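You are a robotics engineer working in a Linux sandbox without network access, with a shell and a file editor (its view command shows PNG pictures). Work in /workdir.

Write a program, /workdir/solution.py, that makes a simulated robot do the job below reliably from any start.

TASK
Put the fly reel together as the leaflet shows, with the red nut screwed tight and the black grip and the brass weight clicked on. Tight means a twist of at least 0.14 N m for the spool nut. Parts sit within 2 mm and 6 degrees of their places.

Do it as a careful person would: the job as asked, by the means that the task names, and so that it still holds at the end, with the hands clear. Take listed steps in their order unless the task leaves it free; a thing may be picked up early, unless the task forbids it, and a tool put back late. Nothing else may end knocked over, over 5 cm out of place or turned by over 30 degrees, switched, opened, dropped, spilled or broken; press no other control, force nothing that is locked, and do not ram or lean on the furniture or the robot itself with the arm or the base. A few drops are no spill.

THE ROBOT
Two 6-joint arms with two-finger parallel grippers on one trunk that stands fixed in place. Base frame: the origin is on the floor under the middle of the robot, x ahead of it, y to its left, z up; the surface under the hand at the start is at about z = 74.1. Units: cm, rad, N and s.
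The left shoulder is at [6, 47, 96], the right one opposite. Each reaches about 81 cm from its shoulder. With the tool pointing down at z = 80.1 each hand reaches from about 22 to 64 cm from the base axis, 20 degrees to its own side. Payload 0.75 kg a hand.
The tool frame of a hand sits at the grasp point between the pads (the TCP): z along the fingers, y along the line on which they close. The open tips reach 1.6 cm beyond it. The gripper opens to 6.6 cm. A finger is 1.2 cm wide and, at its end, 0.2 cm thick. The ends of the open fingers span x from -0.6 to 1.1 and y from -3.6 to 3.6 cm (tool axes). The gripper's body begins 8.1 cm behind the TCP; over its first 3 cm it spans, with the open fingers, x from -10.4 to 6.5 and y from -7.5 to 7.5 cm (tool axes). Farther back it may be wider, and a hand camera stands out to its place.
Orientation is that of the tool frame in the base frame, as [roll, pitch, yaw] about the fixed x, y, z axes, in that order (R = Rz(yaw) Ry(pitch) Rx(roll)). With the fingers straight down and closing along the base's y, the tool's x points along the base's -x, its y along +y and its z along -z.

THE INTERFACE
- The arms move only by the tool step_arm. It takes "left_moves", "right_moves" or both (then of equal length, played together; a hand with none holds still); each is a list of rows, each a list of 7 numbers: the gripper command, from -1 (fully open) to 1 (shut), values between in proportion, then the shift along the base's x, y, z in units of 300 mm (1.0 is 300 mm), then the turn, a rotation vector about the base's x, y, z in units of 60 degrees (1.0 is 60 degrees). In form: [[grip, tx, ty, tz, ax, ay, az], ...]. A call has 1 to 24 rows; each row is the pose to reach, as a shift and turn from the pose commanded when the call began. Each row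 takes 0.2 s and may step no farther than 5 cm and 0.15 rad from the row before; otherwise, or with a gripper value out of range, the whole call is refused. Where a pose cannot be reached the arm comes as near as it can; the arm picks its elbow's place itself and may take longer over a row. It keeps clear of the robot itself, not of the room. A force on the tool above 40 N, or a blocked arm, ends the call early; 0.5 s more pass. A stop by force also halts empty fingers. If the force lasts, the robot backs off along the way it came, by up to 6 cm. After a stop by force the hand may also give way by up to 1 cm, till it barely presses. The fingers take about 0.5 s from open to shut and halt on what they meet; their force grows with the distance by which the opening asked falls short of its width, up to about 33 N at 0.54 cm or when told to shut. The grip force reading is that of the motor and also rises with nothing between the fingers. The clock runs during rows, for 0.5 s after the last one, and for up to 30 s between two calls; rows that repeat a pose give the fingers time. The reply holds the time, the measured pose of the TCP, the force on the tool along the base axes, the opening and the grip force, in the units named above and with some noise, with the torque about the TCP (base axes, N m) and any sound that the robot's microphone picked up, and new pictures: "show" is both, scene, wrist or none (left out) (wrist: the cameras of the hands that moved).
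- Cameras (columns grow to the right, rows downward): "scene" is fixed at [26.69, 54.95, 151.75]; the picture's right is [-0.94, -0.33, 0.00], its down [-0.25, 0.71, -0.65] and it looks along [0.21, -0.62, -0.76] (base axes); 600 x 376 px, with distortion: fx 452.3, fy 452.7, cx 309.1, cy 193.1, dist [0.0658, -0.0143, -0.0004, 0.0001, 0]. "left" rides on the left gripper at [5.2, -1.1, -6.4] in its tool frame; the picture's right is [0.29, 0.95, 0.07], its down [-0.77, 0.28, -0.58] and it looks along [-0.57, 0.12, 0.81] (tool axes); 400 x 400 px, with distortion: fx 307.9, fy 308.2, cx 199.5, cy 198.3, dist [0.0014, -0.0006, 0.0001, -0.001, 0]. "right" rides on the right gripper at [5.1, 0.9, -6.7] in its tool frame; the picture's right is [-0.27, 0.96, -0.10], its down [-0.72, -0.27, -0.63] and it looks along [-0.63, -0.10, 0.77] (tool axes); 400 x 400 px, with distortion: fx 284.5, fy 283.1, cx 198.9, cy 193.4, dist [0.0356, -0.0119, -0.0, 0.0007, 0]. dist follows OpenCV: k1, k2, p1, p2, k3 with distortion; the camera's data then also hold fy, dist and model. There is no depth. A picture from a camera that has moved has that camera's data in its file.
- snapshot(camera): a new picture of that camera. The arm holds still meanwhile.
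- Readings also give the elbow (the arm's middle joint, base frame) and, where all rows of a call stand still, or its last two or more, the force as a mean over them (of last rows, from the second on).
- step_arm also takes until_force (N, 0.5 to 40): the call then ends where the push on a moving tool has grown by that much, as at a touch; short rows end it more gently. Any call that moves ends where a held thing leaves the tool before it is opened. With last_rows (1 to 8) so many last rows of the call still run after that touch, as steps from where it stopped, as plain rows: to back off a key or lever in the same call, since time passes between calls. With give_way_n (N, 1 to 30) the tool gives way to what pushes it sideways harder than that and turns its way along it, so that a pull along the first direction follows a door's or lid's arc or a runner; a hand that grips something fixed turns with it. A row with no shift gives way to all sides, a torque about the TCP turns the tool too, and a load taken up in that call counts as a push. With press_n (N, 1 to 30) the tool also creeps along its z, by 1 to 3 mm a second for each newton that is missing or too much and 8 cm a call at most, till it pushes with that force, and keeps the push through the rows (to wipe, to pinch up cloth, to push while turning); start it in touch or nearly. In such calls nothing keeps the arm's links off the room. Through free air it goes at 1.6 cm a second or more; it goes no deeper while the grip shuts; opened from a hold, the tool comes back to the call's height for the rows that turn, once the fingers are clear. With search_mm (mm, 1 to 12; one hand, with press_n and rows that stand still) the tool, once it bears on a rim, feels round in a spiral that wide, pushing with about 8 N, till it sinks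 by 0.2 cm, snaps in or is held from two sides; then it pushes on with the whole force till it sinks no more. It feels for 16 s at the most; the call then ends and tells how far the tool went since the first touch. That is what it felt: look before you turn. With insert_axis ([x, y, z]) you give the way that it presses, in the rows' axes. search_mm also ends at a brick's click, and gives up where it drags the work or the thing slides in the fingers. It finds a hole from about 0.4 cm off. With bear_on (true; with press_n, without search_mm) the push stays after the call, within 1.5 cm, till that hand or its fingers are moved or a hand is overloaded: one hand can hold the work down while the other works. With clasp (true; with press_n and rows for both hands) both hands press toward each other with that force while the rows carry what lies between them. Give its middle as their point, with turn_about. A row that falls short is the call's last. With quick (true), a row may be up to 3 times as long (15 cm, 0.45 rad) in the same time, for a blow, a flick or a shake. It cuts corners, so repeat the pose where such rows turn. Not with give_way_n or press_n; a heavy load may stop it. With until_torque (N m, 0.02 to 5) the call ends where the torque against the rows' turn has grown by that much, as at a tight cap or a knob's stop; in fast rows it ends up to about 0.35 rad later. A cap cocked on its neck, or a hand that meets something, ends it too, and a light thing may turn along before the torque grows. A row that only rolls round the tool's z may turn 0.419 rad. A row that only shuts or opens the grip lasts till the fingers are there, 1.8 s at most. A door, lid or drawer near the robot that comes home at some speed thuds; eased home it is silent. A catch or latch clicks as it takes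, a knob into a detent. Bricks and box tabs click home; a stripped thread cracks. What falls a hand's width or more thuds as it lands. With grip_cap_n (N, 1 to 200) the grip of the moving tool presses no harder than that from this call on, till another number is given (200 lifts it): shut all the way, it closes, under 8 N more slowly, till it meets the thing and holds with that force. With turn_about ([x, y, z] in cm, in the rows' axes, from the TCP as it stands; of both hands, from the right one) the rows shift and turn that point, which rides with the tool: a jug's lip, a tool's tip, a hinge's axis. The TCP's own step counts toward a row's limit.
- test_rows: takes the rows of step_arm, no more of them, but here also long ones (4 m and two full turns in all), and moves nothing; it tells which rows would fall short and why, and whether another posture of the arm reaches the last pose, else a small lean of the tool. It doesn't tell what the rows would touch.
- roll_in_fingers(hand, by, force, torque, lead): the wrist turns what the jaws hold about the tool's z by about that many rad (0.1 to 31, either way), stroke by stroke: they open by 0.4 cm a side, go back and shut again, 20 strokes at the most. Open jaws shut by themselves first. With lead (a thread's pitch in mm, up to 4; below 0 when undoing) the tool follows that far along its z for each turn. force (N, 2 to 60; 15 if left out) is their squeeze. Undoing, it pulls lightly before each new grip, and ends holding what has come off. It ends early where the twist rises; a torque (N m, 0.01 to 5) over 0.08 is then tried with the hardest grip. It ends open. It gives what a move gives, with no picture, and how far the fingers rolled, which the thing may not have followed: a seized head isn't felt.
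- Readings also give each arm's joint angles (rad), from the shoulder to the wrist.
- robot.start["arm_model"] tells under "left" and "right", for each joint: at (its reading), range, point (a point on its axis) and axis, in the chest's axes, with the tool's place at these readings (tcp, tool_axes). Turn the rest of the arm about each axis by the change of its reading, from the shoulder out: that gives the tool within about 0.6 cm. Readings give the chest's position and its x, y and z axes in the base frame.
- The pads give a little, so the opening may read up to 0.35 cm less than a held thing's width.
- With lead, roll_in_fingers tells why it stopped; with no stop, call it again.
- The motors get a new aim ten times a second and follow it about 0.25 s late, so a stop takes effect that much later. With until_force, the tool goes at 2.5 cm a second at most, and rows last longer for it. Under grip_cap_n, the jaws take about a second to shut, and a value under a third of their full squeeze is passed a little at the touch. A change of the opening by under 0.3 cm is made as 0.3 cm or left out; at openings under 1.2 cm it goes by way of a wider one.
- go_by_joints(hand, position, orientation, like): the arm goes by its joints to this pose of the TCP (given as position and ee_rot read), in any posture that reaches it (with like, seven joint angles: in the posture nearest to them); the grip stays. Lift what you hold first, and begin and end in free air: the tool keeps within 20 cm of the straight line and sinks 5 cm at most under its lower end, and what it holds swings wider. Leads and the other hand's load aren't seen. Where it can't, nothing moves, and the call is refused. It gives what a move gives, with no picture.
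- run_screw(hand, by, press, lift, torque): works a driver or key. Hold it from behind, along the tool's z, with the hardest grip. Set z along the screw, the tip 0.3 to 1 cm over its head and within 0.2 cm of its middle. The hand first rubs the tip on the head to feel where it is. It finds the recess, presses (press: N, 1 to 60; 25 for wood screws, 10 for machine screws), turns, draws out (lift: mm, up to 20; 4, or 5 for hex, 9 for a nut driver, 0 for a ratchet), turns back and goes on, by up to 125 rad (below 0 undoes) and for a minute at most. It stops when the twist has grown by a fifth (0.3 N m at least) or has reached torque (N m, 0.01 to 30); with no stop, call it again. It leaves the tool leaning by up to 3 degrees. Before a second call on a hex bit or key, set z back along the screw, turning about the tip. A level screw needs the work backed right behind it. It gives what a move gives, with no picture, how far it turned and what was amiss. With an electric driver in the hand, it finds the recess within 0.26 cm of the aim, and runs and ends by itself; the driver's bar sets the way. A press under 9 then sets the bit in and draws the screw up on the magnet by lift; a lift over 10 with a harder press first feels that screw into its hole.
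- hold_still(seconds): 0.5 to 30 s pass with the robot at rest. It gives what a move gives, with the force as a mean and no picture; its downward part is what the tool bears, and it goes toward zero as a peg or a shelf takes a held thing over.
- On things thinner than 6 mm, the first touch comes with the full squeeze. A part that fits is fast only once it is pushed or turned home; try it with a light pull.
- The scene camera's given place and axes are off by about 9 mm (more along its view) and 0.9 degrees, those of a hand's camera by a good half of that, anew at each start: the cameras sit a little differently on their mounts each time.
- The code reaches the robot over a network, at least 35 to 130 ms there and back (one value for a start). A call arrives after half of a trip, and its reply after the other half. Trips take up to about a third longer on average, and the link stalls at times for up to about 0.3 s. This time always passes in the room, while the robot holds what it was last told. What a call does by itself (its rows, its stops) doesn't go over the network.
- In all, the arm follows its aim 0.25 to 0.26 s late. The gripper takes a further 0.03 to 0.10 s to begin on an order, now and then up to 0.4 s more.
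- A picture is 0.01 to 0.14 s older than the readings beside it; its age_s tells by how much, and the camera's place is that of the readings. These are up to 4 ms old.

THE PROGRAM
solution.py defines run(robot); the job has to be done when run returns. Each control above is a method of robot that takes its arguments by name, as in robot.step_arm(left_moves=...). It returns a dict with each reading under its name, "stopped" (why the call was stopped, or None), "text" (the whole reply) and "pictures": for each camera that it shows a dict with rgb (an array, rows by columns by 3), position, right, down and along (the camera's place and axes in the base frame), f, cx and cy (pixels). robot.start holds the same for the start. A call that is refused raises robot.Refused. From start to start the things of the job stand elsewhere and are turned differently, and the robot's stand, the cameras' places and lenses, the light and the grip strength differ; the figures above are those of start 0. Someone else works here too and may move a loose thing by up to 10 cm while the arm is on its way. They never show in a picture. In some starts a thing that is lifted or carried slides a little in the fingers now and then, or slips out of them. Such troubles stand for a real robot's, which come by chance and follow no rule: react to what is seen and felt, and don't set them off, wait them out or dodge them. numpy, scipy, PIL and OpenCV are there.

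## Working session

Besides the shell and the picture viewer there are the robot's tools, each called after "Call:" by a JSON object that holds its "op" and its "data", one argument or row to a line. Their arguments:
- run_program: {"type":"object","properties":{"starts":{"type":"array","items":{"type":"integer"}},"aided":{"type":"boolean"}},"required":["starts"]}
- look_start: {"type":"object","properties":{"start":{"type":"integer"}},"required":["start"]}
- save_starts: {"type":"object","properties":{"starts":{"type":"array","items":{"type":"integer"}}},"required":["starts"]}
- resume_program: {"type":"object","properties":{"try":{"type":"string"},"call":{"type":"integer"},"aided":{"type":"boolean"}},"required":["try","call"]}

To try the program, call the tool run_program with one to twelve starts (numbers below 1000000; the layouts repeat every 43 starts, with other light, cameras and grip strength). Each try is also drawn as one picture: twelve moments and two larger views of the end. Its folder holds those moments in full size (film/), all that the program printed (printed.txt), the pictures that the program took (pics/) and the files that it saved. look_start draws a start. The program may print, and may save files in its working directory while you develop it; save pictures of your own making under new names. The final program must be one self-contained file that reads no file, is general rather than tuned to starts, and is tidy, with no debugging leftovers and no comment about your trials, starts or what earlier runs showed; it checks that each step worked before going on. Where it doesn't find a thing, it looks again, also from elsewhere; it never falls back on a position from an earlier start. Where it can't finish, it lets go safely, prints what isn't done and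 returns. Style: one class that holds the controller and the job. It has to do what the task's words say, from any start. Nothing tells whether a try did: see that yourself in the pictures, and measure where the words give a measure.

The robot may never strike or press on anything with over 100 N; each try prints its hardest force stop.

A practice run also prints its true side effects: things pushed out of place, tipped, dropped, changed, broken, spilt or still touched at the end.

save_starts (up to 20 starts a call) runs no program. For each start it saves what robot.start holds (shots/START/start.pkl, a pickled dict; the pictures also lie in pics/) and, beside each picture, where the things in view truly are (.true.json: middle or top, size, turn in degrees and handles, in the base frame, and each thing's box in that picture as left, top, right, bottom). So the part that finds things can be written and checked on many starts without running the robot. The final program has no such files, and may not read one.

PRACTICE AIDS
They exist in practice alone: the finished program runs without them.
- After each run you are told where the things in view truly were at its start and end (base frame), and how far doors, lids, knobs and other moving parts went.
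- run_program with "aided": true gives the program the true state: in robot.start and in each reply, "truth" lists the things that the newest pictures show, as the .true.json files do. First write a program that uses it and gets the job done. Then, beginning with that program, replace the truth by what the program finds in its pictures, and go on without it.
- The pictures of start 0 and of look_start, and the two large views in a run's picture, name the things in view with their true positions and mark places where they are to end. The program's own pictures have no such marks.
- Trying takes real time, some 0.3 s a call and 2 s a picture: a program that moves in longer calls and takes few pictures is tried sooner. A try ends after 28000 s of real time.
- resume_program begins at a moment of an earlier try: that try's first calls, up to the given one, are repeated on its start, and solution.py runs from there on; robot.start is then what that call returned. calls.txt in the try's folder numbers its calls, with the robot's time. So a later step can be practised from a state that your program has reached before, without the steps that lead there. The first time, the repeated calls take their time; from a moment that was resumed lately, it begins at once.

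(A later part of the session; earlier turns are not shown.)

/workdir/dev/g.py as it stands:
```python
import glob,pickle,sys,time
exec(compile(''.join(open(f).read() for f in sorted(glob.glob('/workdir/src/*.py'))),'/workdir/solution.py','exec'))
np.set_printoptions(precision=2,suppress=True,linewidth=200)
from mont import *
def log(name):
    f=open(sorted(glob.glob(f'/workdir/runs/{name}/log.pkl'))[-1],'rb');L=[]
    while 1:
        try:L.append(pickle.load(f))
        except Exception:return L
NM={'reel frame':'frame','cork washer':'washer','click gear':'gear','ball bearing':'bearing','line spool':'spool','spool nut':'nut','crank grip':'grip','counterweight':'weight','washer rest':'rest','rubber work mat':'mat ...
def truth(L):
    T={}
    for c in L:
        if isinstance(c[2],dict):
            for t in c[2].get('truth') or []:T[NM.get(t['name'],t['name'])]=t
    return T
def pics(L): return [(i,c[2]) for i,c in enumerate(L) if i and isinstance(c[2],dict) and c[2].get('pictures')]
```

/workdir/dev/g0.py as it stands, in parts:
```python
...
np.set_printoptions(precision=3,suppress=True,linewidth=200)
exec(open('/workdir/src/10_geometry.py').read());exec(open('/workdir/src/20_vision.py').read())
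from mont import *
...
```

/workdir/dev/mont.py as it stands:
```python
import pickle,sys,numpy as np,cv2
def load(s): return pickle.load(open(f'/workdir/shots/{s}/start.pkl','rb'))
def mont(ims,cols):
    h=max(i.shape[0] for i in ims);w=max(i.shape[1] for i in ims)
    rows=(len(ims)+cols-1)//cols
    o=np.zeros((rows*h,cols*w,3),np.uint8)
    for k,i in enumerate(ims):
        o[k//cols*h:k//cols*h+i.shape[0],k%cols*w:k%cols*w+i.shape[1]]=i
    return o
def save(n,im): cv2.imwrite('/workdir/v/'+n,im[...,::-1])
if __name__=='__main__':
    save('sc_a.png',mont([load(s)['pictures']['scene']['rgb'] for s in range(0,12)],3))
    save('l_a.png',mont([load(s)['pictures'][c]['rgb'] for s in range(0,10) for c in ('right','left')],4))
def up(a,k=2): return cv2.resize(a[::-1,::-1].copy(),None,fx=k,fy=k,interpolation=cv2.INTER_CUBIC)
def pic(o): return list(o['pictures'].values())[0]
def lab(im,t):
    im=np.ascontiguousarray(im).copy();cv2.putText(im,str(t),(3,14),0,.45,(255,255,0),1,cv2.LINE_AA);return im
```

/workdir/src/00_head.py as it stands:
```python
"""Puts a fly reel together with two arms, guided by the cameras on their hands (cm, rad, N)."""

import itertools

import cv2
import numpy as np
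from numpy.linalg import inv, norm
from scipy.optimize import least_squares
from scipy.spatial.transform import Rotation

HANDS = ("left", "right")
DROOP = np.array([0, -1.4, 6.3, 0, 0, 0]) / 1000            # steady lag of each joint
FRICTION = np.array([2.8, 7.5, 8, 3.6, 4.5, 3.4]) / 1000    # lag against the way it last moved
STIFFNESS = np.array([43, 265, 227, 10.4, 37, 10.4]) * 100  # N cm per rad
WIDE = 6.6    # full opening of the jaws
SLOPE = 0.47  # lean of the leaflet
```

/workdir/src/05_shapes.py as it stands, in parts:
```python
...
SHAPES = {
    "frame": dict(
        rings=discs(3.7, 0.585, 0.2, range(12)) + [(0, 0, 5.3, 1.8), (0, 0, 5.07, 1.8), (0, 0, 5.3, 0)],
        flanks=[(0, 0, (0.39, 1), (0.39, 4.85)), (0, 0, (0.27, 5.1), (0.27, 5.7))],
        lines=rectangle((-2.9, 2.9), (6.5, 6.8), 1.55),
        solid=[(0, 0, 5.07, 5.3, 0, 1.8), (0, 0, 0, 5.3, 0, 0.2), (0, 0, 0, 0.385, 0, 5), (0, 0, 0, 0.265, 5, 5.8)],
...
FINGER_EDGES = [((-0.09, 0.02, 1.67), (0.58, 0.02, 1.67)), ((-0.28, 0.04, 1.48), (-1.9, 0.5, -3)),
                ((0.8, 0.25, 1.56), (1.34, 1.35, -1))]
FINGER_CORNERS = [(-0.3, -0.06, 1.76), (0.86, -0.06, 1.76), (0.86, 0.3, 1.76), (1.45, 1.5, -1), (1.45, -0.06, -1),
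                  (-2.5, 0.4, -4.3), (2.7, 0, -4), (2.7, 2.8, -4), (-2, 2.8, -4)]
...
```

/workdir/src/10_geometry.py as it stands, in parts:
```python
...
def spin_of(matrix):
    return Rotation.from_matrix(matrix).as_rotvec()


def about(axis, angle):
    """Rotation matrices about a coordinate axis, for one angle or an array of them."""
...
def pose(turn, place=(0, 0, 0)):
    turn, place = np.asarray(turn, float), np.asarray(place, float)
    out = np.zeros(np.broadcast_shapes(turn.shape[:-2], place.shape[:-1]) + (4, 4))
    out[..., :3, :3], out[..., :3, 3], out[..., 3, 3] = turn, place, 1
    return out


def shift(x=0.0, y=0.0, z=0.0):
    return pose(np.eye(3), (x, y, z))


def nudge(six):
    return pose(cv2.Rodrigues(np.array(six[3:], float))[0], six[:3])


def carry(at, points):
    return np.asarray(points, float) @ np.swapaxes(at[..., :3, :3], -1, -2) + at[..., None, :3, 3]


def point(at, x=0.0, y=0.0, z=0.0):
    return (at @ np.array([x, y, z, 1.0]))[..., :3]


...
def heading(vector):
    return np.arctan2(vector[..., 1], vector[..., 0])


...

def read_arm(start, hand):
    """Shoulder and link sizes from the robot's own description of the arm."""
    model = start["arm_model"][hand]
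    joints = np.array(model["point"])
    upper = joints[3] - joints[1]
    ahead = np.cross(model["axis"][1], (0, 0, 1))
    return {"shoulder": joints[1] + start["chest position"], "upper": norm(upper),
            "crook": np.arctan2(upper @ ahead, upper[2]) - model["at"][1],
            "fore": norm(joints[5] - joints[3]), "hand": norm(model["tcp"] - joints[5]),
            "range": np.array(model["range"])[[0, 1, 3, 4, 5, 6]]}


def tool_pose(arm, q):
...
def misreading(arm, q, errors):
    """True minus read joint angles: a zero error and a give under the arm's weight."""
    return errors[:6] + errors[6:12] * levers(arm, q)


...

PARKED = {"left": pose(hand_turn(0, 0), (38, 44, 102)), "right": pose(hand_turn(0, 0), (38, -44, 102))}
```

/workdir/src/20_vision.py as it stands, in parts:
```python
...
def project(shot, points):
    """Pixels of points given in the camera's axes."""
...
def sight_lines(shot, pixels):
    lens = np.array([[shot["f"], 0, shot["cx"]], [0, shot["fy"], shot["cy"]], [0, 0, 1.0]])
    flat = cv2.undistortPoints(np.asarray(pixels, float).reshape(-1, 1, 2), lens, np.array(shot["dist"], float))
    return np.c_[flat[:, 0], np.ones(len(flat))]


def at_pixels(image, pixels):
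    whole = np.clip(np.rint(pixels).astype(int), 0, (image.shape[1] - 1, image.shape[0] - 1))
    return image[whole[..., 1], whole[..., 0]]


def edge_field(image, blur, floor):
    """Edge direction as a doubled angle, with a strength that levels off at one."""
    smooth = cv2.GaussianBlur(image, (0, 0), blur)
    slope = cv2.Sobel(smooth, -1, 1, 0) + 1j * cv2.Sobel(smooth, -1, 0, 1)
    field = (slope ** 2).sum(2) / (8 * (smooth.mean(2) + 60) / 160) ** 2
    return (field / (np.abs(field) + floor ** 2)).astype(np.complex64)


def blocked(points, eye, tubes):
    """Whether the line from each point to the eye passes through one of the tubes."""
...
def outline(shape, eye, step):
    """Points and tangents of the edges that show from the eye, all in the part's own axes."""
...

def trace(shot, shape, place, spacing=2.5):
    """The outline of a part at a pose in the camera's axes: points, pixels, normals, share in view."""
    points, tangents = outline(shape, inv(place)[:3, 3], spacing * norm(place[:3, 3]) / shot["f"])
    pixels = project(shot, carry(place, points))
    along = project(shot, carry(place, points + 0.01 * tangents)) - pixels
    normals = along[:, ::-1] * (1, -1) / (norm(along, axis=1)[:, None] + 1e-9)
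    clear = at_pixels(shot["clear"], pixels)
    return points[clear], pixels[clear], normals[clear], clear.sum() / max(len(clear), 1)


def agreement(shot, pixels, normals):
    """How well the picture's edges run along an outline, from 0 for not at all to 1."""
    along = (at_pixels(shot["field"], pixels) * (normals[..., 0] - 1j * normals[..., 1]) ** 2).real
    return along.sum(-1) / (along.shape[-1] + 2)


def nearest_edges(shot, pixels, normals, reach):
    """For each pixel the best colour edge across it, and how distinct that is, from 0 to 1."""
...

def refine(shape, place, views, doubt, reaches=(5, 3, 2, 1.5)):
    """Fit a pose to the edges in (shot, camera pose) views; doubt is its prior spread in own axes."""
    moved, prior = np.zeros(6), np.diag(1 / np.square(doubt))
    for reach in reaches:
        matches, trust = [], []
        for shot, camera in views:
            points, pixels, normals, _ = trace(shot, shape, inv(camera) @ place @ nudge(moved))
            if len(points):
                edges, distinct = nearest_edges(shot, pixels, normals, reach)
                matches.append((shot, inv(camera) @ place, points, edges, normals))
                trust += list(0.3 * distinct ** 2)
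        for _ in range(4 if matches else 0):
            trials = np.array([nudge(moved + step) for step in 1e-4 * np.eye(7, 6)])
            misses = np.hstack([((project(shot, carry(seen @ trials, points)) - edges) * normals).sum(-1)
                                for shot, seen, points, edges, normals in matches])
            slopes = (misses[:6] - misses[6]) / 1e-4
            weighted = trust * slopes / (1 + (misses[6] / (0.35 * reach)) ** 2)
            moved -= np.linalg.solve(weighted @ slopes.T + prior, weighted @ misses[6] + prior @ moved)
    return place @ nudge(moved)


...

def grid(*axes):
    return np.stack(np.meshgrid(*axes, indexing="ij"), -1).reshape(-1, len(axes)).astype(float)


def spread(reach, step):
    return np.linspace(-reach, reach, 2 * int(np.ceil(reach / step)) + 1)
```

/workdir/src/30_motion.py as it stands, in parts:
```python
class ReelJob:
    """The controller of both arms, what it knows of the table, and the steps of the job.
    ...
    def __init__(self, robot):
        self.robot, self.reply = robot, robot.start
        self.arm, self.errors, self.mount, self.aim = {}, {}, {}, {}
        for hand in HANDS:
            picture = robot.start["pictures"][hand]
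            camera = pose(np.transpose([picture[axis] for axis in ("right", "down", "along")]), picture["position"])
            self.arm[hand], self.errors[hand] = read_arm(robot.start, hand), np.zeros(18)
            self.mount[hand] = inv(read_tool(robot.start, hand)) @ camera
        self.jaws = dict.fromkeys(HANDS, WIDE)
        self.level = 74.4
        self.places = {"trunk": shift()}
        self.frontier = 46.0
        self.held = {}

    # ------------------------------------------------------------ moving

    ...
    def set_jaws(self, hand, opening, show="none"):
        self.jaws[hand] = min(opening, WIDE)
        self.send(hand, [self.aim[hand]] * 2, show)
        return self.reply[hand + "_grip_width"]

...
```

View /workdir/v/a.png

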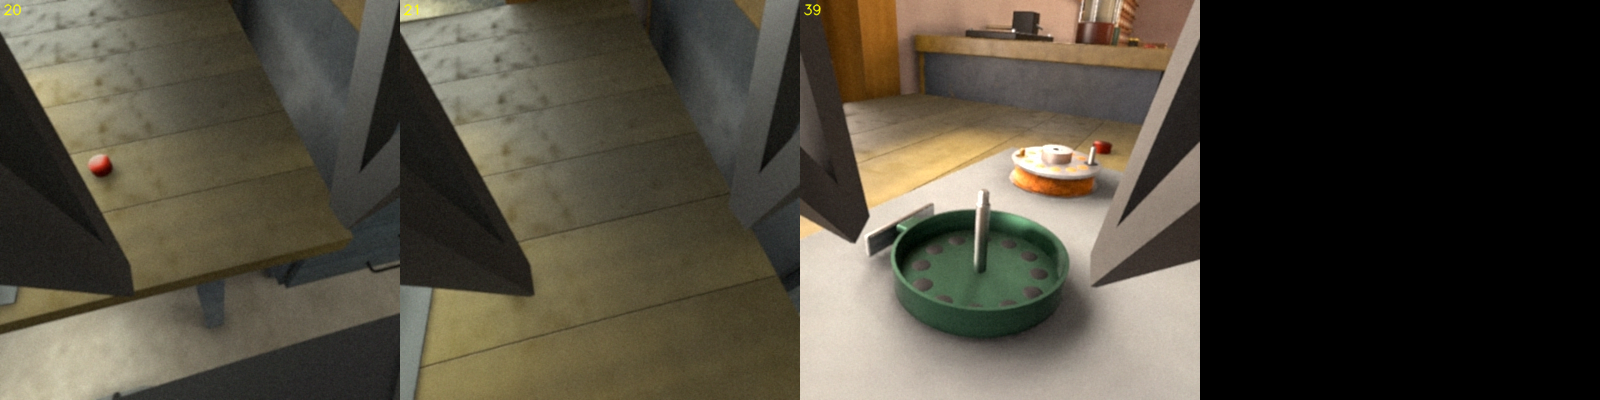

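```bash
cd /workdir && python3 - <<'EOF'
s=open('src/20_vision.py').read()
a=s.index('def trace(');b=s.index('def agreement(');c=s.index('def refine(');d=s.index('def grid(')
geo=s[d:]
s=s[:a]+'''def trace(view, shape, place, spacing=2.5):
    """The outline of a thing in a view: its points in the room, pixels, normals, and the share in sight."""
    eye, seen = point(view["camera"]), inv(view["camera"]) @ place
    own, tangents = outline(shape, point(inv(seen)), spacing * norm(point(seen)) / view["f"])
    points, pixels = carry(place, own), project(view, carry(seen, own))
    along = project(view, carry(seen, own + 0.01 * tangents)) - pixels
    normals = along[:, ::-1] * (1, -1) / (norm(along, axis=1)[:, None] + 1e-9)
    clear = at_pixels(view["clear"], pixels)
    for other, spot in view["around"]:
        if other is not shape and clear.any() and norm(point(spot - place)) < 20:
            clear &= ~blocked(carry(inv(spot), points), point(inv(spot), *eye), other["solid"])
    return points[clear], pixels[clear], normals[clear], clear.sum() / max(len(clear), 1)


'''+s[b:c]+'''def refine(shape, place, views, doubt, axes=np.eye(3), reaches=(5, 3, 2, 1.5)):
    """Fit a pose to the edges in the views; doubt is its spread along and about the given axes."""
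    moved, prior = np.zeros(6), np.diag(1 / np.square(doubt))
    pivot = pose(axes, middle(shape, place))
    for reach in reaches:
        matches, trust = [], []
        for view in views:
            points, pixels, normals, _ = trace(view, shape, pivot @ nudge(moved) @ inv(pivot) @ place)
            if len(points):
                edges, distinct = nearest_edges(view, pixels, normals, reach)
                matches.append((view, carry(inv(pivot @ nudge(moved)), points), edges, normals))
                trust += list(0.3 * distinct ** 2)
        for _ in range(4 if matches else 0):
            trials = pivot @ np.array([nudge(moved + step) for step in 1e-4 * np.eye(7, 6)])
            misses = np.hstack([((project(view, carry(inv(view["camera"]) @ trials, points)) - edges) * normals).sum(-1)
                                for view, points, edges, normals in matches])
            slopes = (misses[:6] - misses[6]) / 1e-4
            weighted = trust * slopes / (1 + (misses[6] / (0.35 * reach)) ** 2)
            moved -= np.linalg.solve(weighted @ slopes.T + prior, weighted @ misses[6] + prior @ moved)
    return pivot @ nudge(moved) @ inv(pivot) @ place


def slide(shape, place, views, offsets=np.zeros((1, 3))):
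    """The best agreement of a thing's outline with the views over some shifts, and the pose that has it."""
    total, shares = np.zeros(len(offsets)), 0.02
    for view in views:
        points, _, normals, share = trace(view, shape, place)
        few = slice(None, None, len(points) * len(offsets) // max(100 * len(offsets), 20000) + 1)
        local = carry(inv(view["camera"]), points[few]) + (offsets @ view["camera"][:3, :3])[:, None]
        total += share * agreement(view, project(view, local.astype(np.float32)), normals[few])
        shares += share
    return total.max() / shares, shift(*offsets[total.argmax()]) @ place


def match(shape, place, views, reach, depth, tilt=0.02, turn=True):
    """Seek a thing up to `reach` aside and `depth` higher or lower, and in any turn; gives agreement and pose."""
    centre = middle(shape, place)
    ray = np.mean([point(view["camera"]) for view in views], axis=0) - centre
    step = 0.005 * min(norm(point(view["camera"]) - centre) for view in views)
    skew = np.array([(1, 0, 0), (0, 1, 0), ray / ray[2]])
    offsets = grid(spread(reach, step), spread(reach, step), spread(depth, max(0.3, depth / 3))) @ skew
    nearby = grid(spread(2 * step, step), spread(2 * step, step), [0])
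    if not lying(place):
        place, offsets = slide(shape, place, views, offsets)[1], nearby
    if turn and (lying(place) or "through" not in shape):
        for offsets in offsets, nearby:
            turns = (slide(shape, turned(shape, place, yaw), views, offsets) for yaw in np.arange(36) * np.pi / 18)
            place = refine(shape, best_of(turns)[1], views, (0.5, 0.5, depth + 0.05, tilt, tilt, 0.2))
    return slide(shape, refine(shape, place, views, (0.5, 0.5, depth + 0.05, tilt, tilt, 0.2)), views)


def tint(shape, place, views):
    """A thing's colour as the logarithms of red over green and green over blue."""
    inside = carry(place, about(2, np.arange(12) * np.pi / 6) @ (0.5 * shape["radius"], 0, 0.6 * shape["height"]))
    pixels = [at_pixels(view["image"], project(view, carry(inv(view["camera"]), inside))) for view in views]
    return np.median(-np.diff(np.log(np.vstack(pixels) + 8), axis=1), axis=0)


def top_view(views, z):
    """Colours and edges of the level plane at a height, as a map of the cells of AREA."""
    spots = np.dstack([AREA, np.full(AREA.shape[:2], z)]).astype(np.float32)
    colours, field, total = 0, 0, 0.03
    for view in views:
        local = carry(inv(view["camera"]), spots).astype(np.float32)
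        pixels = project(view, local).astype(np.float32)
        shown = (at_pixels(view["clear"], pixels) & (local[..., 2] > 5)).astype(np.float32)
        weight = cv2.erode(shown, np.ones((7, 7))) * ((view["camera"][2, 3] - z) / norm(local, axis=-1)) ** 4
        image = cv2.remap(view["image"], pixels, None, cv2.INTER_LINEAR)
        colours += weight[..., None] * image
        field += weight * edge_field(image, 1.0, 3)
        total += weight
    return colours / total[..., None], field / total


def echo(field, points, tangents, blur):
    """For each cell of a map, how well its edges run along a flat outline that is set down there."""
    cells = np.rint(points[:, :2] / CELL).astype(int)
    size = np.abs(cells).max()
    stamp = np.zeros((2 * size + 1,) * 2, complex)
    np.add.at(stamp, tuple(cells.T[::-1] + size), -(tangents[:, 0] + 1j * tangents[:, 1]) ** 2 / len(cells))
    total = sum(cv2.filter2D(part(field).astype(np.float32), -1, part(stamp).astype(np.float32),
                             borderType=cv2.BORDER_CONSTANT) for part in (np.real, np.imag))
    return cv2.GaussianBlur(total, (0, 0), blur / CELL)


def peaks(scores, count):
    """The highest local maxima of a map, as (score, x and y)."""
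    tops = scores >= cv2.dilate(scores, np.ones((17, 17)))
    return [(scores[tops][i], AREA[tops][i]) for i in np.argsort(-scores[tops])[:count]]


'''
s=s.replace('shot','view')
open('src/20_vision.py','w').write(s)
g=open('src/10_geometry.py').read()
g=g.replace('def read_arm(',geo.rstrip('\n')+'''


def best_of(scored):
    return max(scored, key=lambda entry: entry[0], default=(-np.inf, None))


def middle(shape, place):
    return point(place, z=shape.get("height", 0) / 2)


def lying(place):
    return abs(place[2, 2]) < 0.7


def turned(shape, place, yaw):
    """A thing's pose after a turn about the vertical through its middle."""
    return pose(about(2, yaw), middle(shape, place)) @ shift(*-middle(shape, place)) @ place


def read_arm(''')
g=g.replace('(38, 44, 102)','(38, 40, 102)').replace('(38, -44, 102))}','''(38, -40, 102))}
CELL = 0.125
AREA = np.dstack(np.meshgrid(np.arange(14, 74, CELL), np.arange(-54, 50, CELL)))''')
open('src/10_geometry.py','w').write(g)
m=open('src/30_motion.py').read()
m=m.replace('''        self.held = {}
''','''        self.held = {}
        self.sightings, self.stays, self.misfit = [], {"frame": 0, "spool": 0}, 0.0
''')
open('src/30_motion.py','w').write(m)
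EOF
cat > src/40_seeing.py <<'EOF'
    # ------------------------------------------------------------ seeing

    def shot(self, hand):
        """The hand's picture in the last reply, made ready for edge work."""
        picture = self.reply["pictures"][hand]
        image = cv2.GaussianBlur(picture["rgb"].astype(np.float32), (0, 0), 0.6)
        return dict(picture, hand=hand, read=self.read(hand), width=self.reply[hand + "_grip_width"], image=image,
                    field=edge_field(image, 1.5, 3), grain=np.median(norm(np.diff(image, axis=0), axis=2)) + 0.1,
                    dist=[float(term) for term in picture["dist"]], held=self.held.get(hand))

    def lens(self, hand, errors):
        """The camera in the tool's axes; what is left of its error turns about the fingertips."""
        return shift(z=TIPS) @ nudge(errors[12:]) @ shift(z=-TIPS) @ self.mount[hand]

    def view(self, shot):
        """A shot with the camera's pose as now known, the fingers masked, and the things that may hide others."""
        hand, arm, errors = shot["hand"], self.arm[shot["hand"]], self.errors[shot["hand"]]
        tool = tool_pose(arm, shot["read"] + misreading(arm, shot["read"], errors))
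        clear = np.pad(np.ones(np.subtract(shot["field"].shape, 6), np.uint8), 3)
        for side in -1, 1:
            corners = np.add(FINGER_CORNERS, (0, shot["width"] / 2, 0)) * (1, side, 1)
            pixels = project(shot, carry(inv(self.mount[hand]), corners)).astype(np.int32)
            cv2.fillConvexPoly(clear, cv2.convexHull(pixels), 0)
        around = [(SHAPES[name], place) for name, place in self.places.items() if "solid" in SHAPES[name]]
        if shot["held"]:
            around.append((SHAPES[shot["held"][0]], tool @ shot["held"][1]))
        return dict(shot, camera=tool @ self.lens(hand, errors), clear=clear > 0, field=shot["field"] * clear,
                    around=around)

    def fit_mount(self, hand, shots):
        """Find how the camera sits on the hand from the edges of the open fingers."""
        edges = np.add(FINGER_EDGES, (0, np.median([shot["width"] for shot in shots]) / 2, 0))
        fingers = dict(lines=[*edges, *edges * (1, -1, 1)])
        clear = np.pad(np.ones(np.subtract(shots[0]["field"].shape, 6), bool), 3)
        views = [dict(shot, camera=self.mount[hand], clear=clear, around=()) for shot in shots]
        steady = dict(views[0], field=clear * np.mean([edge_field(shot["image"], 2, 2) for shot in shots], axis=0))
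        tool = slide(fingers, shift(), [steady], grid(*[spread(1.6, 0.1)] * 3))[1]
        self.mount[hand] = inv(refine(fingers, tool, views, [1] * 3 + [0.002] * 3)) @ self.mount[hand]

    def calibrate(self):
        """Fit both arms' errors so that all sightings of a thing agree for as long as it stayed in one place."""
        hands, stays, read, seen, doubt, tilt = (np.array(column) for column in zip(*self.sightings))
        mean = (stays[:, None] == stays) / doubt ** 2
        mean /= mean.sum(1, keepdims=True)
        first = np.unique(stays, return_index=True)[1]

        def misses(scaled):
            places = np.zeros_like(seen)
            for hand, errors in zip(HANDS, scaled.reshape(2, -1) * ERROR_SIZES):
                own, arm = hands == hand, self.arm[hand]
                tools = tool_pose(arm, read[own] + misreading(arm, read[own], errors))
                places[own] = tools @ self.lens(hand, errors) @ seen[own]
            facts = np.hstack([places[:, :3, 3], 8 * places[:, :2, 2], 8 * places[:, :2, 0]])
            slants = (mean @ places[:, :2, 2] / tilt[:, None])[first]
            return np.r_[((facts - mean @ facts) / doubt[:, None]).ravel(), slants.ravel(), scaled]

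        fit = least_squares(misses, np.ravel([self.errors[hand] / ERROR_SIZES for hand in HANDS]), max_nfev=8)
        return fit.cost, dict(zip(HANDS, fit.x.reshape(2, -1) * ERROR_SIZES))

    def sight(self, name, shot, reach, depth, tilt, turn=False):
        """Measure the frame or the spool in one shot and calibrate on it; tells whether it was seen."""
        shape, view = SHAPES[name], self.view(shot)
        if trace(view, shape, self.places[name])[3] < 0.3:
            return False
        score, place = match(shape, self.places[name], [view], reach, depth, tilt, turn)
        share, seen = trace(view, shape, place)[3], inv(view["camera"]) @ place
        if score < 0.5 or share < 0.5:
            DEBUG(name, 'not seen', score, share)
            return False
        doubt = (0.02 + norm(point(seen)) ** 2 / 40000) / share ** 2
        for stay in self.stays[name], self.stays[name] + 1:
            self.sightings.append((shot["hand"], f"{name} {stay}", shot["read"], seen, doubt, self.slant(name, place)))
            misfit, errors = self.calibrate()
            DEBUG(name, shot["hand"], stay, score, share, misfit - self.misfit, point(place - self.places[name]))
            if misfit < self.misfit + 25:
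                self.misfit, self.errors, self.stays[name] = misfit, errors, stay
                self.places[name] = self.view(shot)["camera"] @ seen
                return True
            self.sightings.pop()
        return False

    def slant(self, name, place):
        return 0.015

EOF
python3 - <<'EOF'
s=open('/workdir/src/00_head.py').read().rstrip('\n')
s+='''
TIPS = 1.67   # the fingertips along the tool's z
ERROR_SIZES = np.repeat([0.03, 0.01, 0.04, 0.008], [6, 6, 3, 3])  # joint zeros, sag, camera shift and turn


'''
open('/workdir/src/00_head.py','w').write(s)
EOF
cat >> dev/g.py <<'EOF'
QUIET=[0]
def DEBUG(*a):
    if not QUIET[0]:print('  ',*[('%.2f'%x if isinstance(x,(float,np.floating)) else x) for x in a])
class Fake:
    def __init__(s,L):s.start=L[0][2]
def job(name):
    L=log(name);j=ReelJob(Fake(L));S=[]
    for i,o in pics(L):
        j.reply=o;s=j.shot(list(o['pictures'])[0]);s['i']=i;s['truth']={NM.get(t['name']):t for t in o.get('truth') or []};S.append(s)
    return j,S,L
def draw(V,sh,T,k=3,r=100):
    ims=[]
    for s in V:
        uv=trace(s,sh,T,2)[1]
        if not len(uv):continue
        u=np.round((uv.min(0)+uv.max(0))/2)-.5;im=cv2.resize(np.clip(cv2.getRectSubPix(s['rgb'],(r,r),tuple(u))*1.2,0,255).astype(np.uint8),None,fx=k,fy=k,interpolation=cv2.INTER_CUBIC)
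        for p in (uv-u+r/2)*k-.5:cv2.circle(im,tuple(np.round(p).astype(int)),int(k>2),(0,255,255),-1)
        ims.append(lab(im[::-1,::-1],s.get('i','')))
    return ims
STARTS=['018_start22','018_start38']+['019_start%d'%s for s in(0,5,7,10,14,17,18,23,28,30,32,36)]
EOF
cat > dev/c1.py <<'EOF'
from g import *
ims=[]
for n in STARTS:
    j,S,L=job(n)
    for h in HANDS:
        M=j.mount[h].copy();t=time.time();V=[s for s in S[:18] if s['hand']==h];j.fit_mount(h,V);A=j.mount[h].copy();D=A@inv(M)
        j.mount[h]=M;j.fit_mount(h,[s for s in S[18:] if s['hand']==h]);B=j.mount[h]@inv(A)
        print(n,h,point(A),point(A-M),np.degrees(spin_of(D[:3,:3])),'again: tip',point(B,z=TIPS)-(0,0,TIPS),np.degrees(spin_of(B[:3,:3])),'%.1f'%(time.time()-t))
        v=j.view(V[0]);im=v['rgb'].copy();im[cv2.Canny(v['clear'].astype(np.uint8)*255,1,2)>0]=(0,255,255);ims.append(im[::-1,::-1])
save('a.png',mont(ims[:8],4))
EOF
cd dev && python3 c1.py
```

```text
018_start22 left [ 4.4  -0.65 -5.98] [-0.15 -0.01  0.35] [ 0.05  0.13 -0.25] again: tip [-0.  0. -0.] [-0.02 -0.03  0.04] 1.0
018_start22 right [ 4.62  1.03 -6.36] [-0.4  -0.41 -0.02] [ 0.26  0.03 -0.33] again: tip [-0.  0.  0.] [0.01 0.02 0.02] 0.7
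018_start38 left [ 3.69 -1.7  -6.02] [-1.05 -0.09  0.62] [ 0.26 -0.37 -0.35] again: tip [ 0.    0.   -0.01] [0.01 0.06 0.02] 0.8
018_start38 right [ 4.94  0.77 -6.33] [ 0.19 -0.02  0.02] [ 0.08 -0.01  0.06] again: tip [-0.    0.    0.01] [0.01 0.02 0.03] 0.7
019_start0 left [ 5.12 -1.33 -7.07] [-0.15 -0.18 -0.66] [ 0.15  0.12 -0.54] again: tip [-0.  0. -0.] [ 0.01 -0.02  0.05] 0.9
019_start0 right [ 5.26  0.69 -6.39] [ 0.1  -0.09  0.2 ] [-0.1  -0.21  0.26] again: tip [-0.  0.  0.] [ 0.01  0.05 -0.01] 0.7
019_start5 left [ 5.9  -0.9  -6.88] [ 0.31 -0.03 -0.37] [-0.11 -0.05  0.04] again: tip [ 0.33 -0.24 -0.59] [-0.02 -0.03  0.03] 0.8
019_start5 right [ 3.86  1.1  -6.22] [-0.99 -0.03  0.06] [-0.04 -0.03  0.09] again: tip [-0.  0. -0.] [0.01 0.   0.01] 0.7
019_start7 left [ 5.05 -1.48 -7.33] [-0.02 -0.22 -0.61] [-0.17 -0.11 -0.13] again: tip [ 0.  0. -0.] [-0.01  0.    0.02] 0.8
019_start7 right [ 4.88  1.56 -6.62] [ 0.14  0.4  -0.01] [-0.1  -0.17  0.35] again: tip [-0.  0.  0.] [-0.01  0.03 -0.01] 0.7
019_start10 left [ 5.25 -1.02 -6.66] [ 0.21 -0.34 -0.26] [-0.   -0.11 -0.21] again: tip [ 0.  0. -0.] [0.01 0.03 0.04] 0.6
019_start10 right [ 5.16  0.94 -6.62] [ 0.11  0.07 -0.09] [ 0.33 -0.15 -0.39] again: tip [-0.  0. -0.] [-0.01  0.03  0.02] 0.8
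019_start14 left [ 5.26 -1.58 -6.58] [-0.32 -0.01  0.22] [ 0.16 -0.07 -0.59] again: tip [-0.  0. -0.] [ 0.03 -0.02  0.03] 0.7
019_start14 right [ 4.68  1.89 -6.26] [0.08 0.45 0.14] [ 0.03 -0.09  0.07] again: tip [-0.    0.01  0.01] [-0.    0.06  0.06] 0.8
019_start17 left [ 5.85 -1.35 -7.41] [ 0.53 -0.01 -0.98] [-0.07 -0.27 -0.05] again: tip [-0.  0. -0.] [-0.    0.02  0.02] 0.8
019_start17 right [ 5.18  1.72 -6.38] [ 0.04 -0.11 -0.06] [0.1  0.01 0.16] again: tip [-0.  0.  0.] [-0.    0.    0.01] 1.0
019_start18 left [ 4.89 -0.44 -7.11] [-0.04  0.11 -0.41] [-0.02 -0.09 -0.27] again: tip [-0.  0.  0.] [-0.01  0.02  0.04] 0.7
019_start18 right [ 4.91  2.03 -6.39] [0.08 0.19 0.25] [-0.15 -0.19  0.12] again: tip [-0.  0. -0.] [0.   0.01 0.01] 0.7
019_start23 left [ 4.51 -0.21 -6.14] [-0.92  0.65  0.72] [-0.25 -0.04 -0.07] again: tip [0. 0. 0.] [0.01 0.04 0.05] 0.9
019_start23 right [ 5.05  1.5  -7.71] [-0.3  -0.2  -1.19] [-0.04 -0.19  0.21] again: tip [ 0.    0.   -0.01] [-0.02  0.02 -0.02] 0.7
019_start28 left [ 4.24 -1.86 -5.84] [-0.53 -0.07  0.68] [-0.16  0.13 -0.25] again: tip [ 0. -0. -0.] [ 0.03 -0.01  0.01] 0.8
019_start28 right [ 4.39  0.98 -6.38] [-0.32 -0.04  0.18] [-0.1  -0.21  0.13] again: tip [-0.  0.  0.] [0.02 0.02 0.  ] 0.7
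019_start30 left [ 4.12 -1.37 -5.49] [-0.66  0.12  0.91] [-0.17 -0.11 -0.02] again: tip [-0.  0. -0.] [0.01 0.02 0.02] 0.8
019_start30 right [ 4.77  1.46 -6.49] [ 0.05  0.5  -0.11] [ 0.18 -0.26 -0.17] again: tip [-0.  0.  0.] [0.01 0.09 0.03] 0.7
019_start32 left [ 4.35 -1.91 -6.34] [-0.5  -0.14  0.05] [ 0.01 -0.13 -0.45] again: tip [ 0.    0.   -0.01] [0.03 0.02 0.05] 0.8
019_start32 right [ 5.35  1.85 -7.74] [ 0.83  0.69 -1.48] [ 0.11 -0.33  0.  ] again: tip [ 0.  0. -0.] [-0.02  0.03 -0.01] 0.7
019_start36 left [ 4.7  -2.35 -5.9 ] [-0.64 -0.47  0.75] [-0.02 -0.2  -0.16] again: tip [-0.  0.  0.] [0.   0.03 0.04] 0.8
019_start36 right [ 4.18  1.5  -6.28] [-0.86 -0.37  0.45] [ 0.26 -0.29  0.05] again: tip [ 0. -0.  0.] [-0.01  0.03 -0.01] 0.8
```

View /workdir/v/a.png

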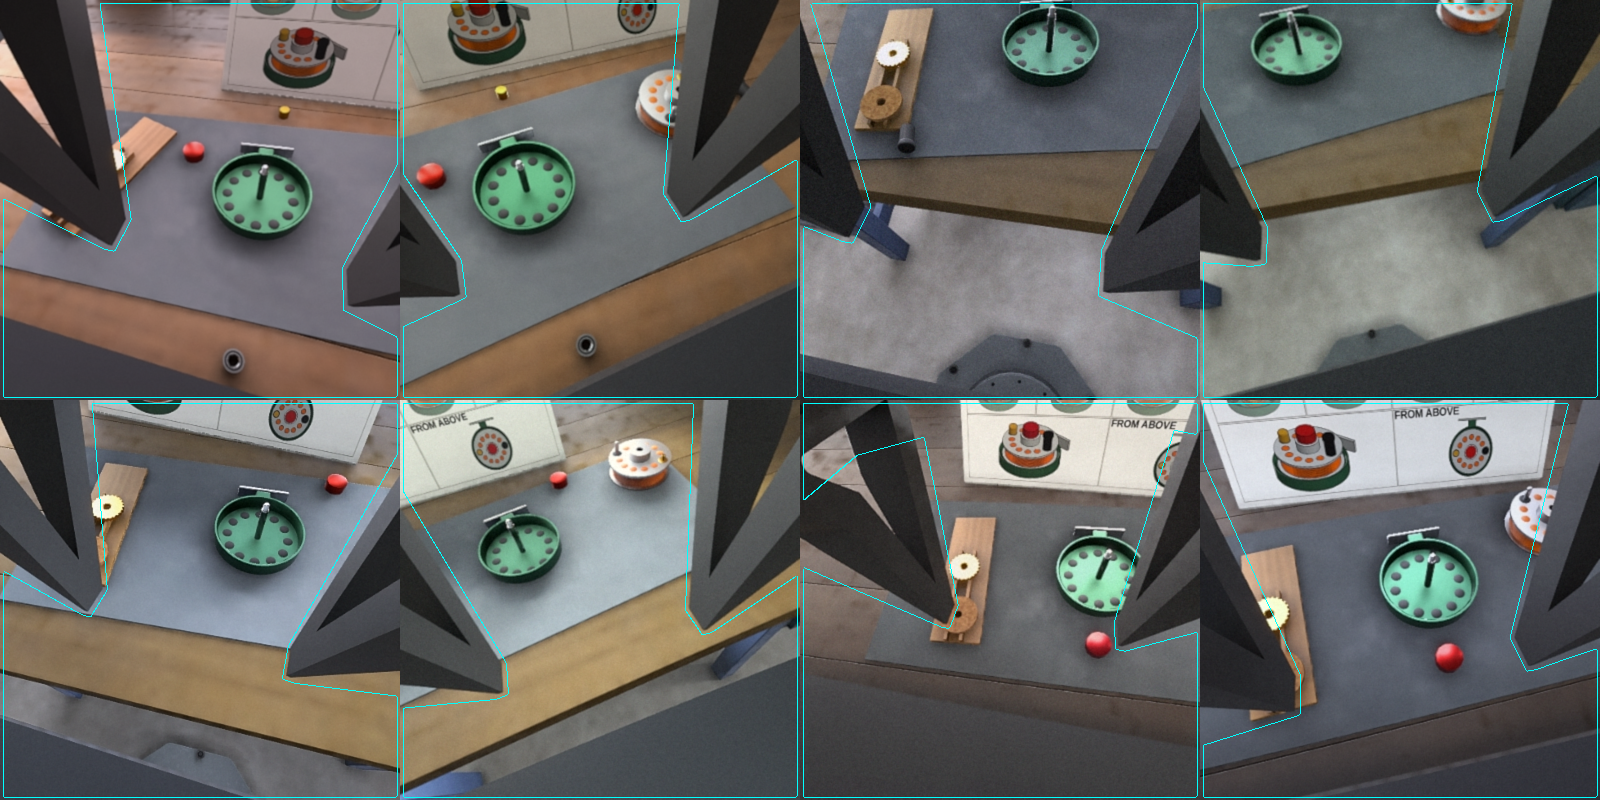

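```bash
cd /workdir/dev && cat > c2.py <<'EOF'
from g import *
V=[]
for n in STARTS[:3]+STARTS[4:10]:
    j,S,L=job(n)
    for h in HANDS:
        W=[s for s in S if s['hand']==h];j.fit_mount(h,W[:9]);v=dict(W[0],camera=j.mount[h],around=(),clear=np.pad(np.ones((394,394),bool),3),field=np.mean([s['field'] for s in W],0));V.append(v)
def sc(a,b):
    e=np.add([(a,b)],(0,3.295,0));return slide(dict(lines=[*e,*e*(1,-1,1)]),shift(),V)[0]
r=sorted([(round(sc((.78,.02,1.67),(x,y,-1)),3),round(x,2),round(y,2)) for x in np.arange(.8,2.4,.05) for y in np.arange(-.1,.8,.05)],reverse=True);print(np.array(r[:8]))
r=sorted([(round(sc((-.21,.02,1.67),(x,y,-3)),3),round(x,2),round(y,2)) for x in np.arange(-2.8,-1.2,.1) for y in np.arange(-.1,1,.05)],reverse=True);print(np.array(r[:5]))
r=sorted([(round(sc((.78,.2,1.67),(x,y,-1)),3),round(x,2),round(y,2)) for x in np.arange(1.1,1.7,.03) for y in np.arange(.8,2,.1)],reverse=True);print(np.array(r[:5]))
EOF
python3 c2.py
```

```text
[[0.72 1.55 0.75]
 [0.72 1.6  0.75]
 [0.71 1.6  0.7 ]
 [0.71 1.6  0.65]
 [0.69 1.55 0.7 ]
 [0.69 1.65 0.6 ]
 [0.69 1.65 0.65]
 [0.69 1.6  0.6 ]]
[[ 0.85 -1.9   0.55]
 [ 0.85 -1.8   0.5 ]
 [ 0.85 -1.9   0.5 ]
 [ 0.84 -2.    0.6 ]
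 [ 0.84 -1.8   0.45]]
[[0.87 1.31 1.4 ]
 [0.87 1.28 1.5 ]
 [0.87 1.25 1.5 ]
 [0.87 1.22 1.6 ]
 [0.87 1.19 1.7 ]]
```

```bash
cd /workdir && python3 - <<'EOF'
import re
def sub(f,a,b):
    s=open(f).read();assert a in s,(f,a);open(f,'w').write(s.replace(a,b))
sub('src/05_shapes.py','((0.8, 0.25, 1.56), (1.34, 1.35, -1))]','((0.8, 0.25, 1.56), (1.32, 1.38, -1)), ((0.9, 0.13, 1.27), (1.59, 0.72, -1))]')
sub('src/40_seeing.py','''edge_field(shot["image"], 2, 2)''','''edge_field(shot["image"], 2, 4)''')
sub('src/40_seeing.py','''        tool = slide(fingers, shift(), [steady], grid(*[spread(1.6, 0.1)] * 3))[1]
''','''        axes = self.mount[hand][:3, :3]
        aside = grid(spread(1.1, 0.06), spread(1.1, 0.06), [0]) @ axes.T
        tool = best_of(slide(fingers, shift(*depth * axes[:, 2]), [steady], aside) for depth in spread(3, 0.1))[1]
''')
EOF
cat > dev/sub.py <<'EOF'
import glob
def sub(a,b,n=1):
    hit=[f for f in sorted(glob.glob('/workdir/src/*.py')) if a in open(f).read()]
    assert hit and (n==0 or sum(open(f).read().count(a) for f in hit)==n),(hit,a)
    for f in hit:
        s=open(f).read();open(f,'w').write(s.replace(a,b))
EOF
cd dev && python3 c1.py | cut -c1-110 | awk 'NR%4==3 || NR==8'
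cat > c3.py <<'EOF'
from g import *
def first(j,S):
    for h in HANDS:j.fit_mount(h,[s for s in S[:18] if s['hand']==h])
def spot(j,V):
    c,_=top_view([j.view(s) for s in V],j.level+.8)
    green=np.clip((c[...,1]-np.maximum(c[...,0],(c[...,0]+c[...,2])/2))/(c[...,1]+10)-.15,0,.15)*(c[...,2]>.8*c[...,0])
    p=peaks(cv2.GaussianBlur(green,(0,0),3/CELL),2);DEBUG(p);return p[0][1]
for n in sys.argv[1:] or STARTS:
    j,S,L=job(n);first(j,S);t=time.time();print(n)
    j.places['frame']=shift(*spot(j,S[:18]),j.level)
    for s in S[:18]:j.sight('frame',s,4,2.5,.06,True)
    for s in S[18:]:
        if not j.sight('frame',s,1.5,1,.03):
            j.places['frame']=shift(*spot(j,[s]),j.places['frame'][2,3]);j.sight('frame',s,2,1,.03,True)
    T=truth(L)['frame'];F=j.places['frame'];print(n,point(F,y=.75)-[*T['centre'][:2],T['foot_top_z'][0]],np.degrees(heading(F[:3,0]))-T['yaw'],np.degrees(F[:2,2]),len(j.sightings),j.stays,'%.0f %.0fs'%(j.misfit,time.time()-t))
    for h in HANDS:DEBUG(np.degrees(j.errors[h][:12]).round(1),j.errors[h][12:15],np.degrees(j.errors[h][15:]))
    del j.robot;pickle.dump(j.__dict__,open(f'/tmp/{n}.pkl','wb'))
EOF
python3 c3.py 019_start5
```

```text
018_start38 left [ 3.69 -1.71 -6.02] [-1.05 -0.1   0.62] [ 0.25 -0.37 -0.4 ] again: tip [ 0.  0. -0.] [0.01 0.
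019_start5 left [ 5.9  -0.9  -6.89] [ 0.31 -0.02 -0.39] [-0.13 -0.04  0.06] again: tip [ 0.33 -0.24 -0.58] [-0
019_start5 right [ 3.85  1.1  -6.22] [-1.   -0.03  0.06] [-0.03 -0.02  0.12] again: tip [-0.  0. -0.] [ 0.01 -
019_start10 left [ 5.25 -1.02 -6.67] [ 0.21 -0.34 -0.26] [ 0.01 -0.12 -0.2 ] again: tip [-0.  0. -0.] [0.01 0.
019_start17 left [ 5.86 -1.35 -7.42] [ 0.53 -0.01 -0.98] [-0.05 -0.3  -0.03] again: tip [-0.  0. -0.] [-0.    
019_start23 left [ 4.5  -0.22 -6.15] [-0.93  0.64  0.7 ] [-0.23 -0.01 -0.16] again: tip [-0.  0.  0.] [-0.    
019_start30 left [ 4.12 -1.37 -5.49] [-0.66  0.12  0.91] [-0.15 -0.1  -0.03] again: tip [-0.  0. -0.] [0.   0.
019_start36 left [ 4.7  -2.35 -5.91] [-0.64 -0.47  0.74] [-0.01 -0.2  -0.14] again: tip [-0.  0.  0.] [-0.    
019_start5
   [(np.float64(0.068382609373015), array([36.5 , -8.25])), (np.float64(9.314669820253226e-06), array([53.62,  3.  ]))]
   frame left 0 0.67 0.82 2.19 [ 0.93  1.91 -0.47]
   frame left 0 0.78 0.99 3588.77 [ 0.08 -0.34  0.17]
   frame left 1 0.78 0.99 0.78 [ 0.08 -0.34  0.17]
   frame right 1 0.81 1.00 1.04 [ 0.99 -0.27  1.19]
   frame right 1 0.79 1.00 1.41 [ 0.01 -0.11 -0.1 ]
   frame right 1 0.77 0.60 8638.23 [-0.09  0.   -0.17]
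   frame right 2 0.77 0.60 0.04 [-0.09  0.   -0.17]
   frame right 2 0.80 0.62 2057.97 [ 0.08  0.01 -0.02]
   frame right 3 0.80 0.62 0.05 [ 0.08  0.01 -0.02]
   frame right 3 0.73 1.00 1.19 [-0.18  0.08  0.32]
   frame right 3 0.74 1.00 0.55 [-0.04  0.05 -0.02]
   frame right 3 0.66 1.00 0.62 [-0.12  0.1  -0.03]
   frame right 3 0.75 1.00 0.37 [-0.01 -0.03 -0.01]
   frame not seen 0.07 0.99
   [(np.float64(0.06552669841394164), array([ 34.88, -13.5 ])), (np.float64(0.02686682321782767), array([54.75,  3.5 ]))]
   frame right 3 0.80 0.86 62302.13 [-0.37 -0.76  0.05]
   frame right 4 0.80 0.86 0.07 [-0.37 -0.76  0.05]
   frame right 4 0.73 1.00 0.65 [-0.05 -0.03 -0.04]
   frame right 4 0.64 1.00 0.73 [-0.01 -0.01 -0.03]
   frame right 4 0.72 1.00 2.06 [-0.03 -0.02  0.02]
   frame left 4 0.68 1.00 5.07 [-0.37 -0.5  -0.11]
   frame left 4 0.77 0.88 2.26 [-0.13 -0.12  0.25]
   frame left 4 0.63 0.89 20.43 [ 0.44  0.31 -0.39]
   frame left 4 0.61 1.00 5.90 [ 0.04 -0.27  0.27]
   frame left 4 0.58 1.00 5.11 [-0.07 -0.11  0.01]
   frame left 4 0.64 0.83 5.58 [-0.23  0.13 -0.16]
   frame left 4 0.58 0.85 30.52 [-0.27 -0.41 -0.11]
   frame left 5 0.58 0.85 0.04 [-0.27 -0.41 -0.11]
   frame left 5 0.68 1.00 19.82 [0.26 0.34 0.16]
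019_start5 [-0.65 -0.96 -0.18] 269.6037322464742 [-0.59  0.39] 22 {'frame': 5, 'spool': 0} 76 7s
   [ 0.9 -0.4 -0.1 -3.6 -1.   1.7  0.  -0.5  0.6  1.1 -0.  -0. ] [ 0.19 -0.14 -0.05] [0.23 0.18 0.12]
   [-1.2  0.1  1.   1.9 -1.1 -1.1  0.   0.1 -0.3  0.  -0.   0. ] [ 0.01 -0.03  0.02] [-0.22  0.32 -0.08]
```

```bash
cd /workdir/dev && cat > c4.py <<'EOF'
from g import *
j,S,L=job('019_start5');h='left';M=j.mount[h].copy();ims=[]
for W in([s for s in S[:18] if s['hand']==h],[s for s in S[18:] if s['hand']==h]):
    j.mount[h]=M;j.fit_mount(h,W);print([s['width'] for s in W],point(j.mount[h]))
    edges = np.add(FINGER_EDGES, (0, 3.295, 0));f=dict(lines=[*edges, *edges * (1, -1, 1)])
    v=dict(W[0],camera=j.mount[h],around=(),clear=np.ones((400,400),bool));im=np.clip(np.mean([s['rgb'] for s in W],0)*1.8,0,255).astype(np.uint8)
    im=cv2.resize(im,None,fx=2,fy=2)
    for p in trace(v,f,shift(),5)[1]:cv2.circle(im,tuple((p*2+.5).astype(int)),1,(0,255,255),-1)
    ims.append(im[::-1,::-1][:560])
save('a.png',mont(ims,2))
EOF
python3 c4.py
```

```text
[6.61, 6.61, 6.61, 6.61, 6.61, 6.61, 6.61, 6.61, 6.61] [ 5.9  -0.9  -6.89]
[6.61, 6.61, 6.61, 6.61, 6.61, 6.61, 6.61, 6.61] [ 6.23 -1.14 -7.47]
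```

View /workdir/v/a.png

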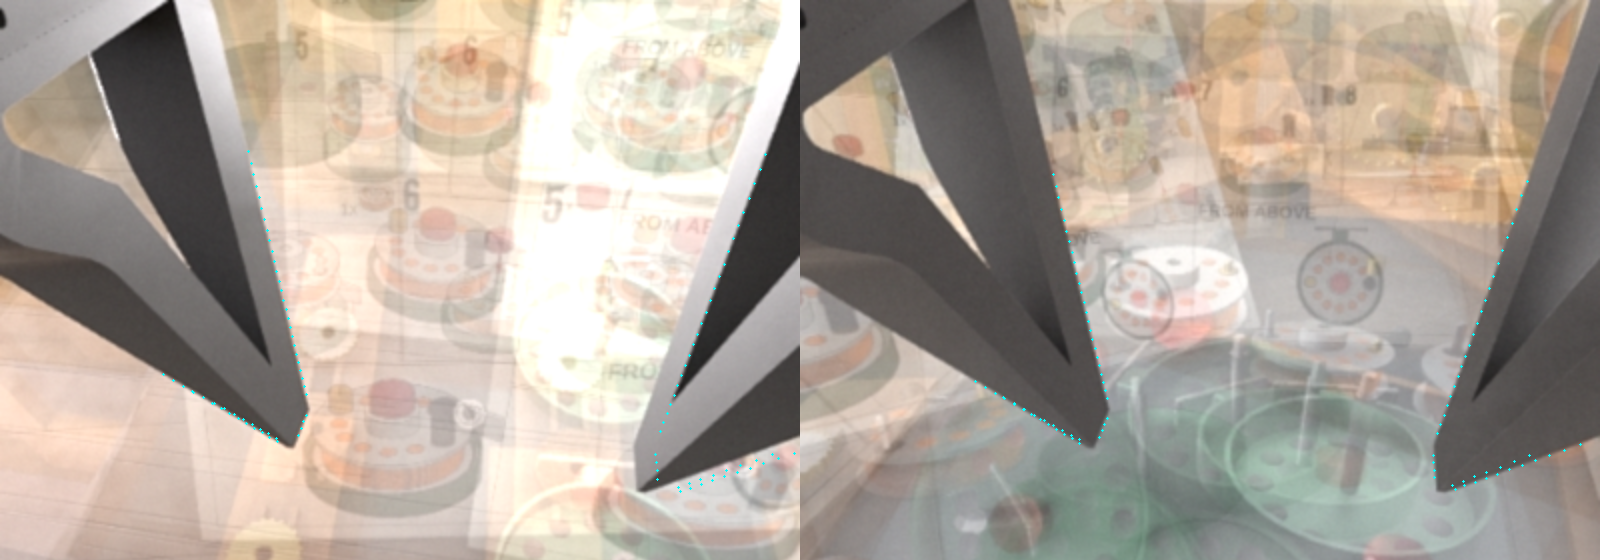

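```bash
cd /workdir/dev && cat >> c4.py <<'EOF'
C=j.mount[h]
def plane(a,b,m):
    r=sight_lines(W[0],(799-np.array([a,b])-.5)/2)@C[:3,:3].T*(1,m,1);n=np.cross(*r);return n,n@(point(C)*(1,m,1))
for A,B in((((270,365),(175,0)),((672,402),(800,60))),(((270,365),(190,268)),((672,402),(800,265))),(((293,445),(100,262)),((640,490),(800,362)))):
    (n1,d1),(n2,d2)=plane(*A,1),plane(*B,-1)
    print([np.linalg.solve([n1,n2,(0,0,1)],[d1,d2,z])-(0,3.305,0) for z in(1.4,0,-.3,-1,-2,-3)])
r=sight_lines(W[0],(799-np.array([(270,365)])-.5)/2)[0]@C[:3,:3].T;print(point(C)+r*(3.305+.1-C[1,3])/r[1])
EOF
python3 c4.py
```

```text
[6.61, 6.61, 6.61, 6.61, 6.61, 6.61, 6.61, 6.61, 6.61] [ 5.9  -0.9  -6.89]
[6.61, 6.61, 6.61, 6.61, 6.61, 6.61, 6.61, 6.61] [ 6.23 -1.14 -7.47]
[array([0.67, 0.1 , 1.4 ]), array([0.16, 0.24, 0.  ]), array([ 0.05,  0.27, -0.3 ]), array([-0.21,  0.34, -1.  ]), array([-0.58,  0.44, -2.  ]), array([-0.95,  0.54, -3.  ])]
[array([-0.03, -0.06,  1.4 ]), array([0.11, 0.22, 0.  ]), array([ 0.14,  0.28, -0.3 ]), array([ 0.21,  0.41, -1.  ]), array([ 0.32,  0.61, -2.  ]), array([ 0.42,  0.8 , -3.  ])]
[array([0.62, 0.32, 1.4 ]), array([0.85, 0.56, 0.  ]), array([ 0.9 ,  0.61, -0.3 ]), array([ 1.02,  0.72, -1.  ]), array([ 1.18,  0.89, -2.  ]), array([ 1.35,  1.05, -3.  ])]
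[ 0.31  3.41 -0.35]
```

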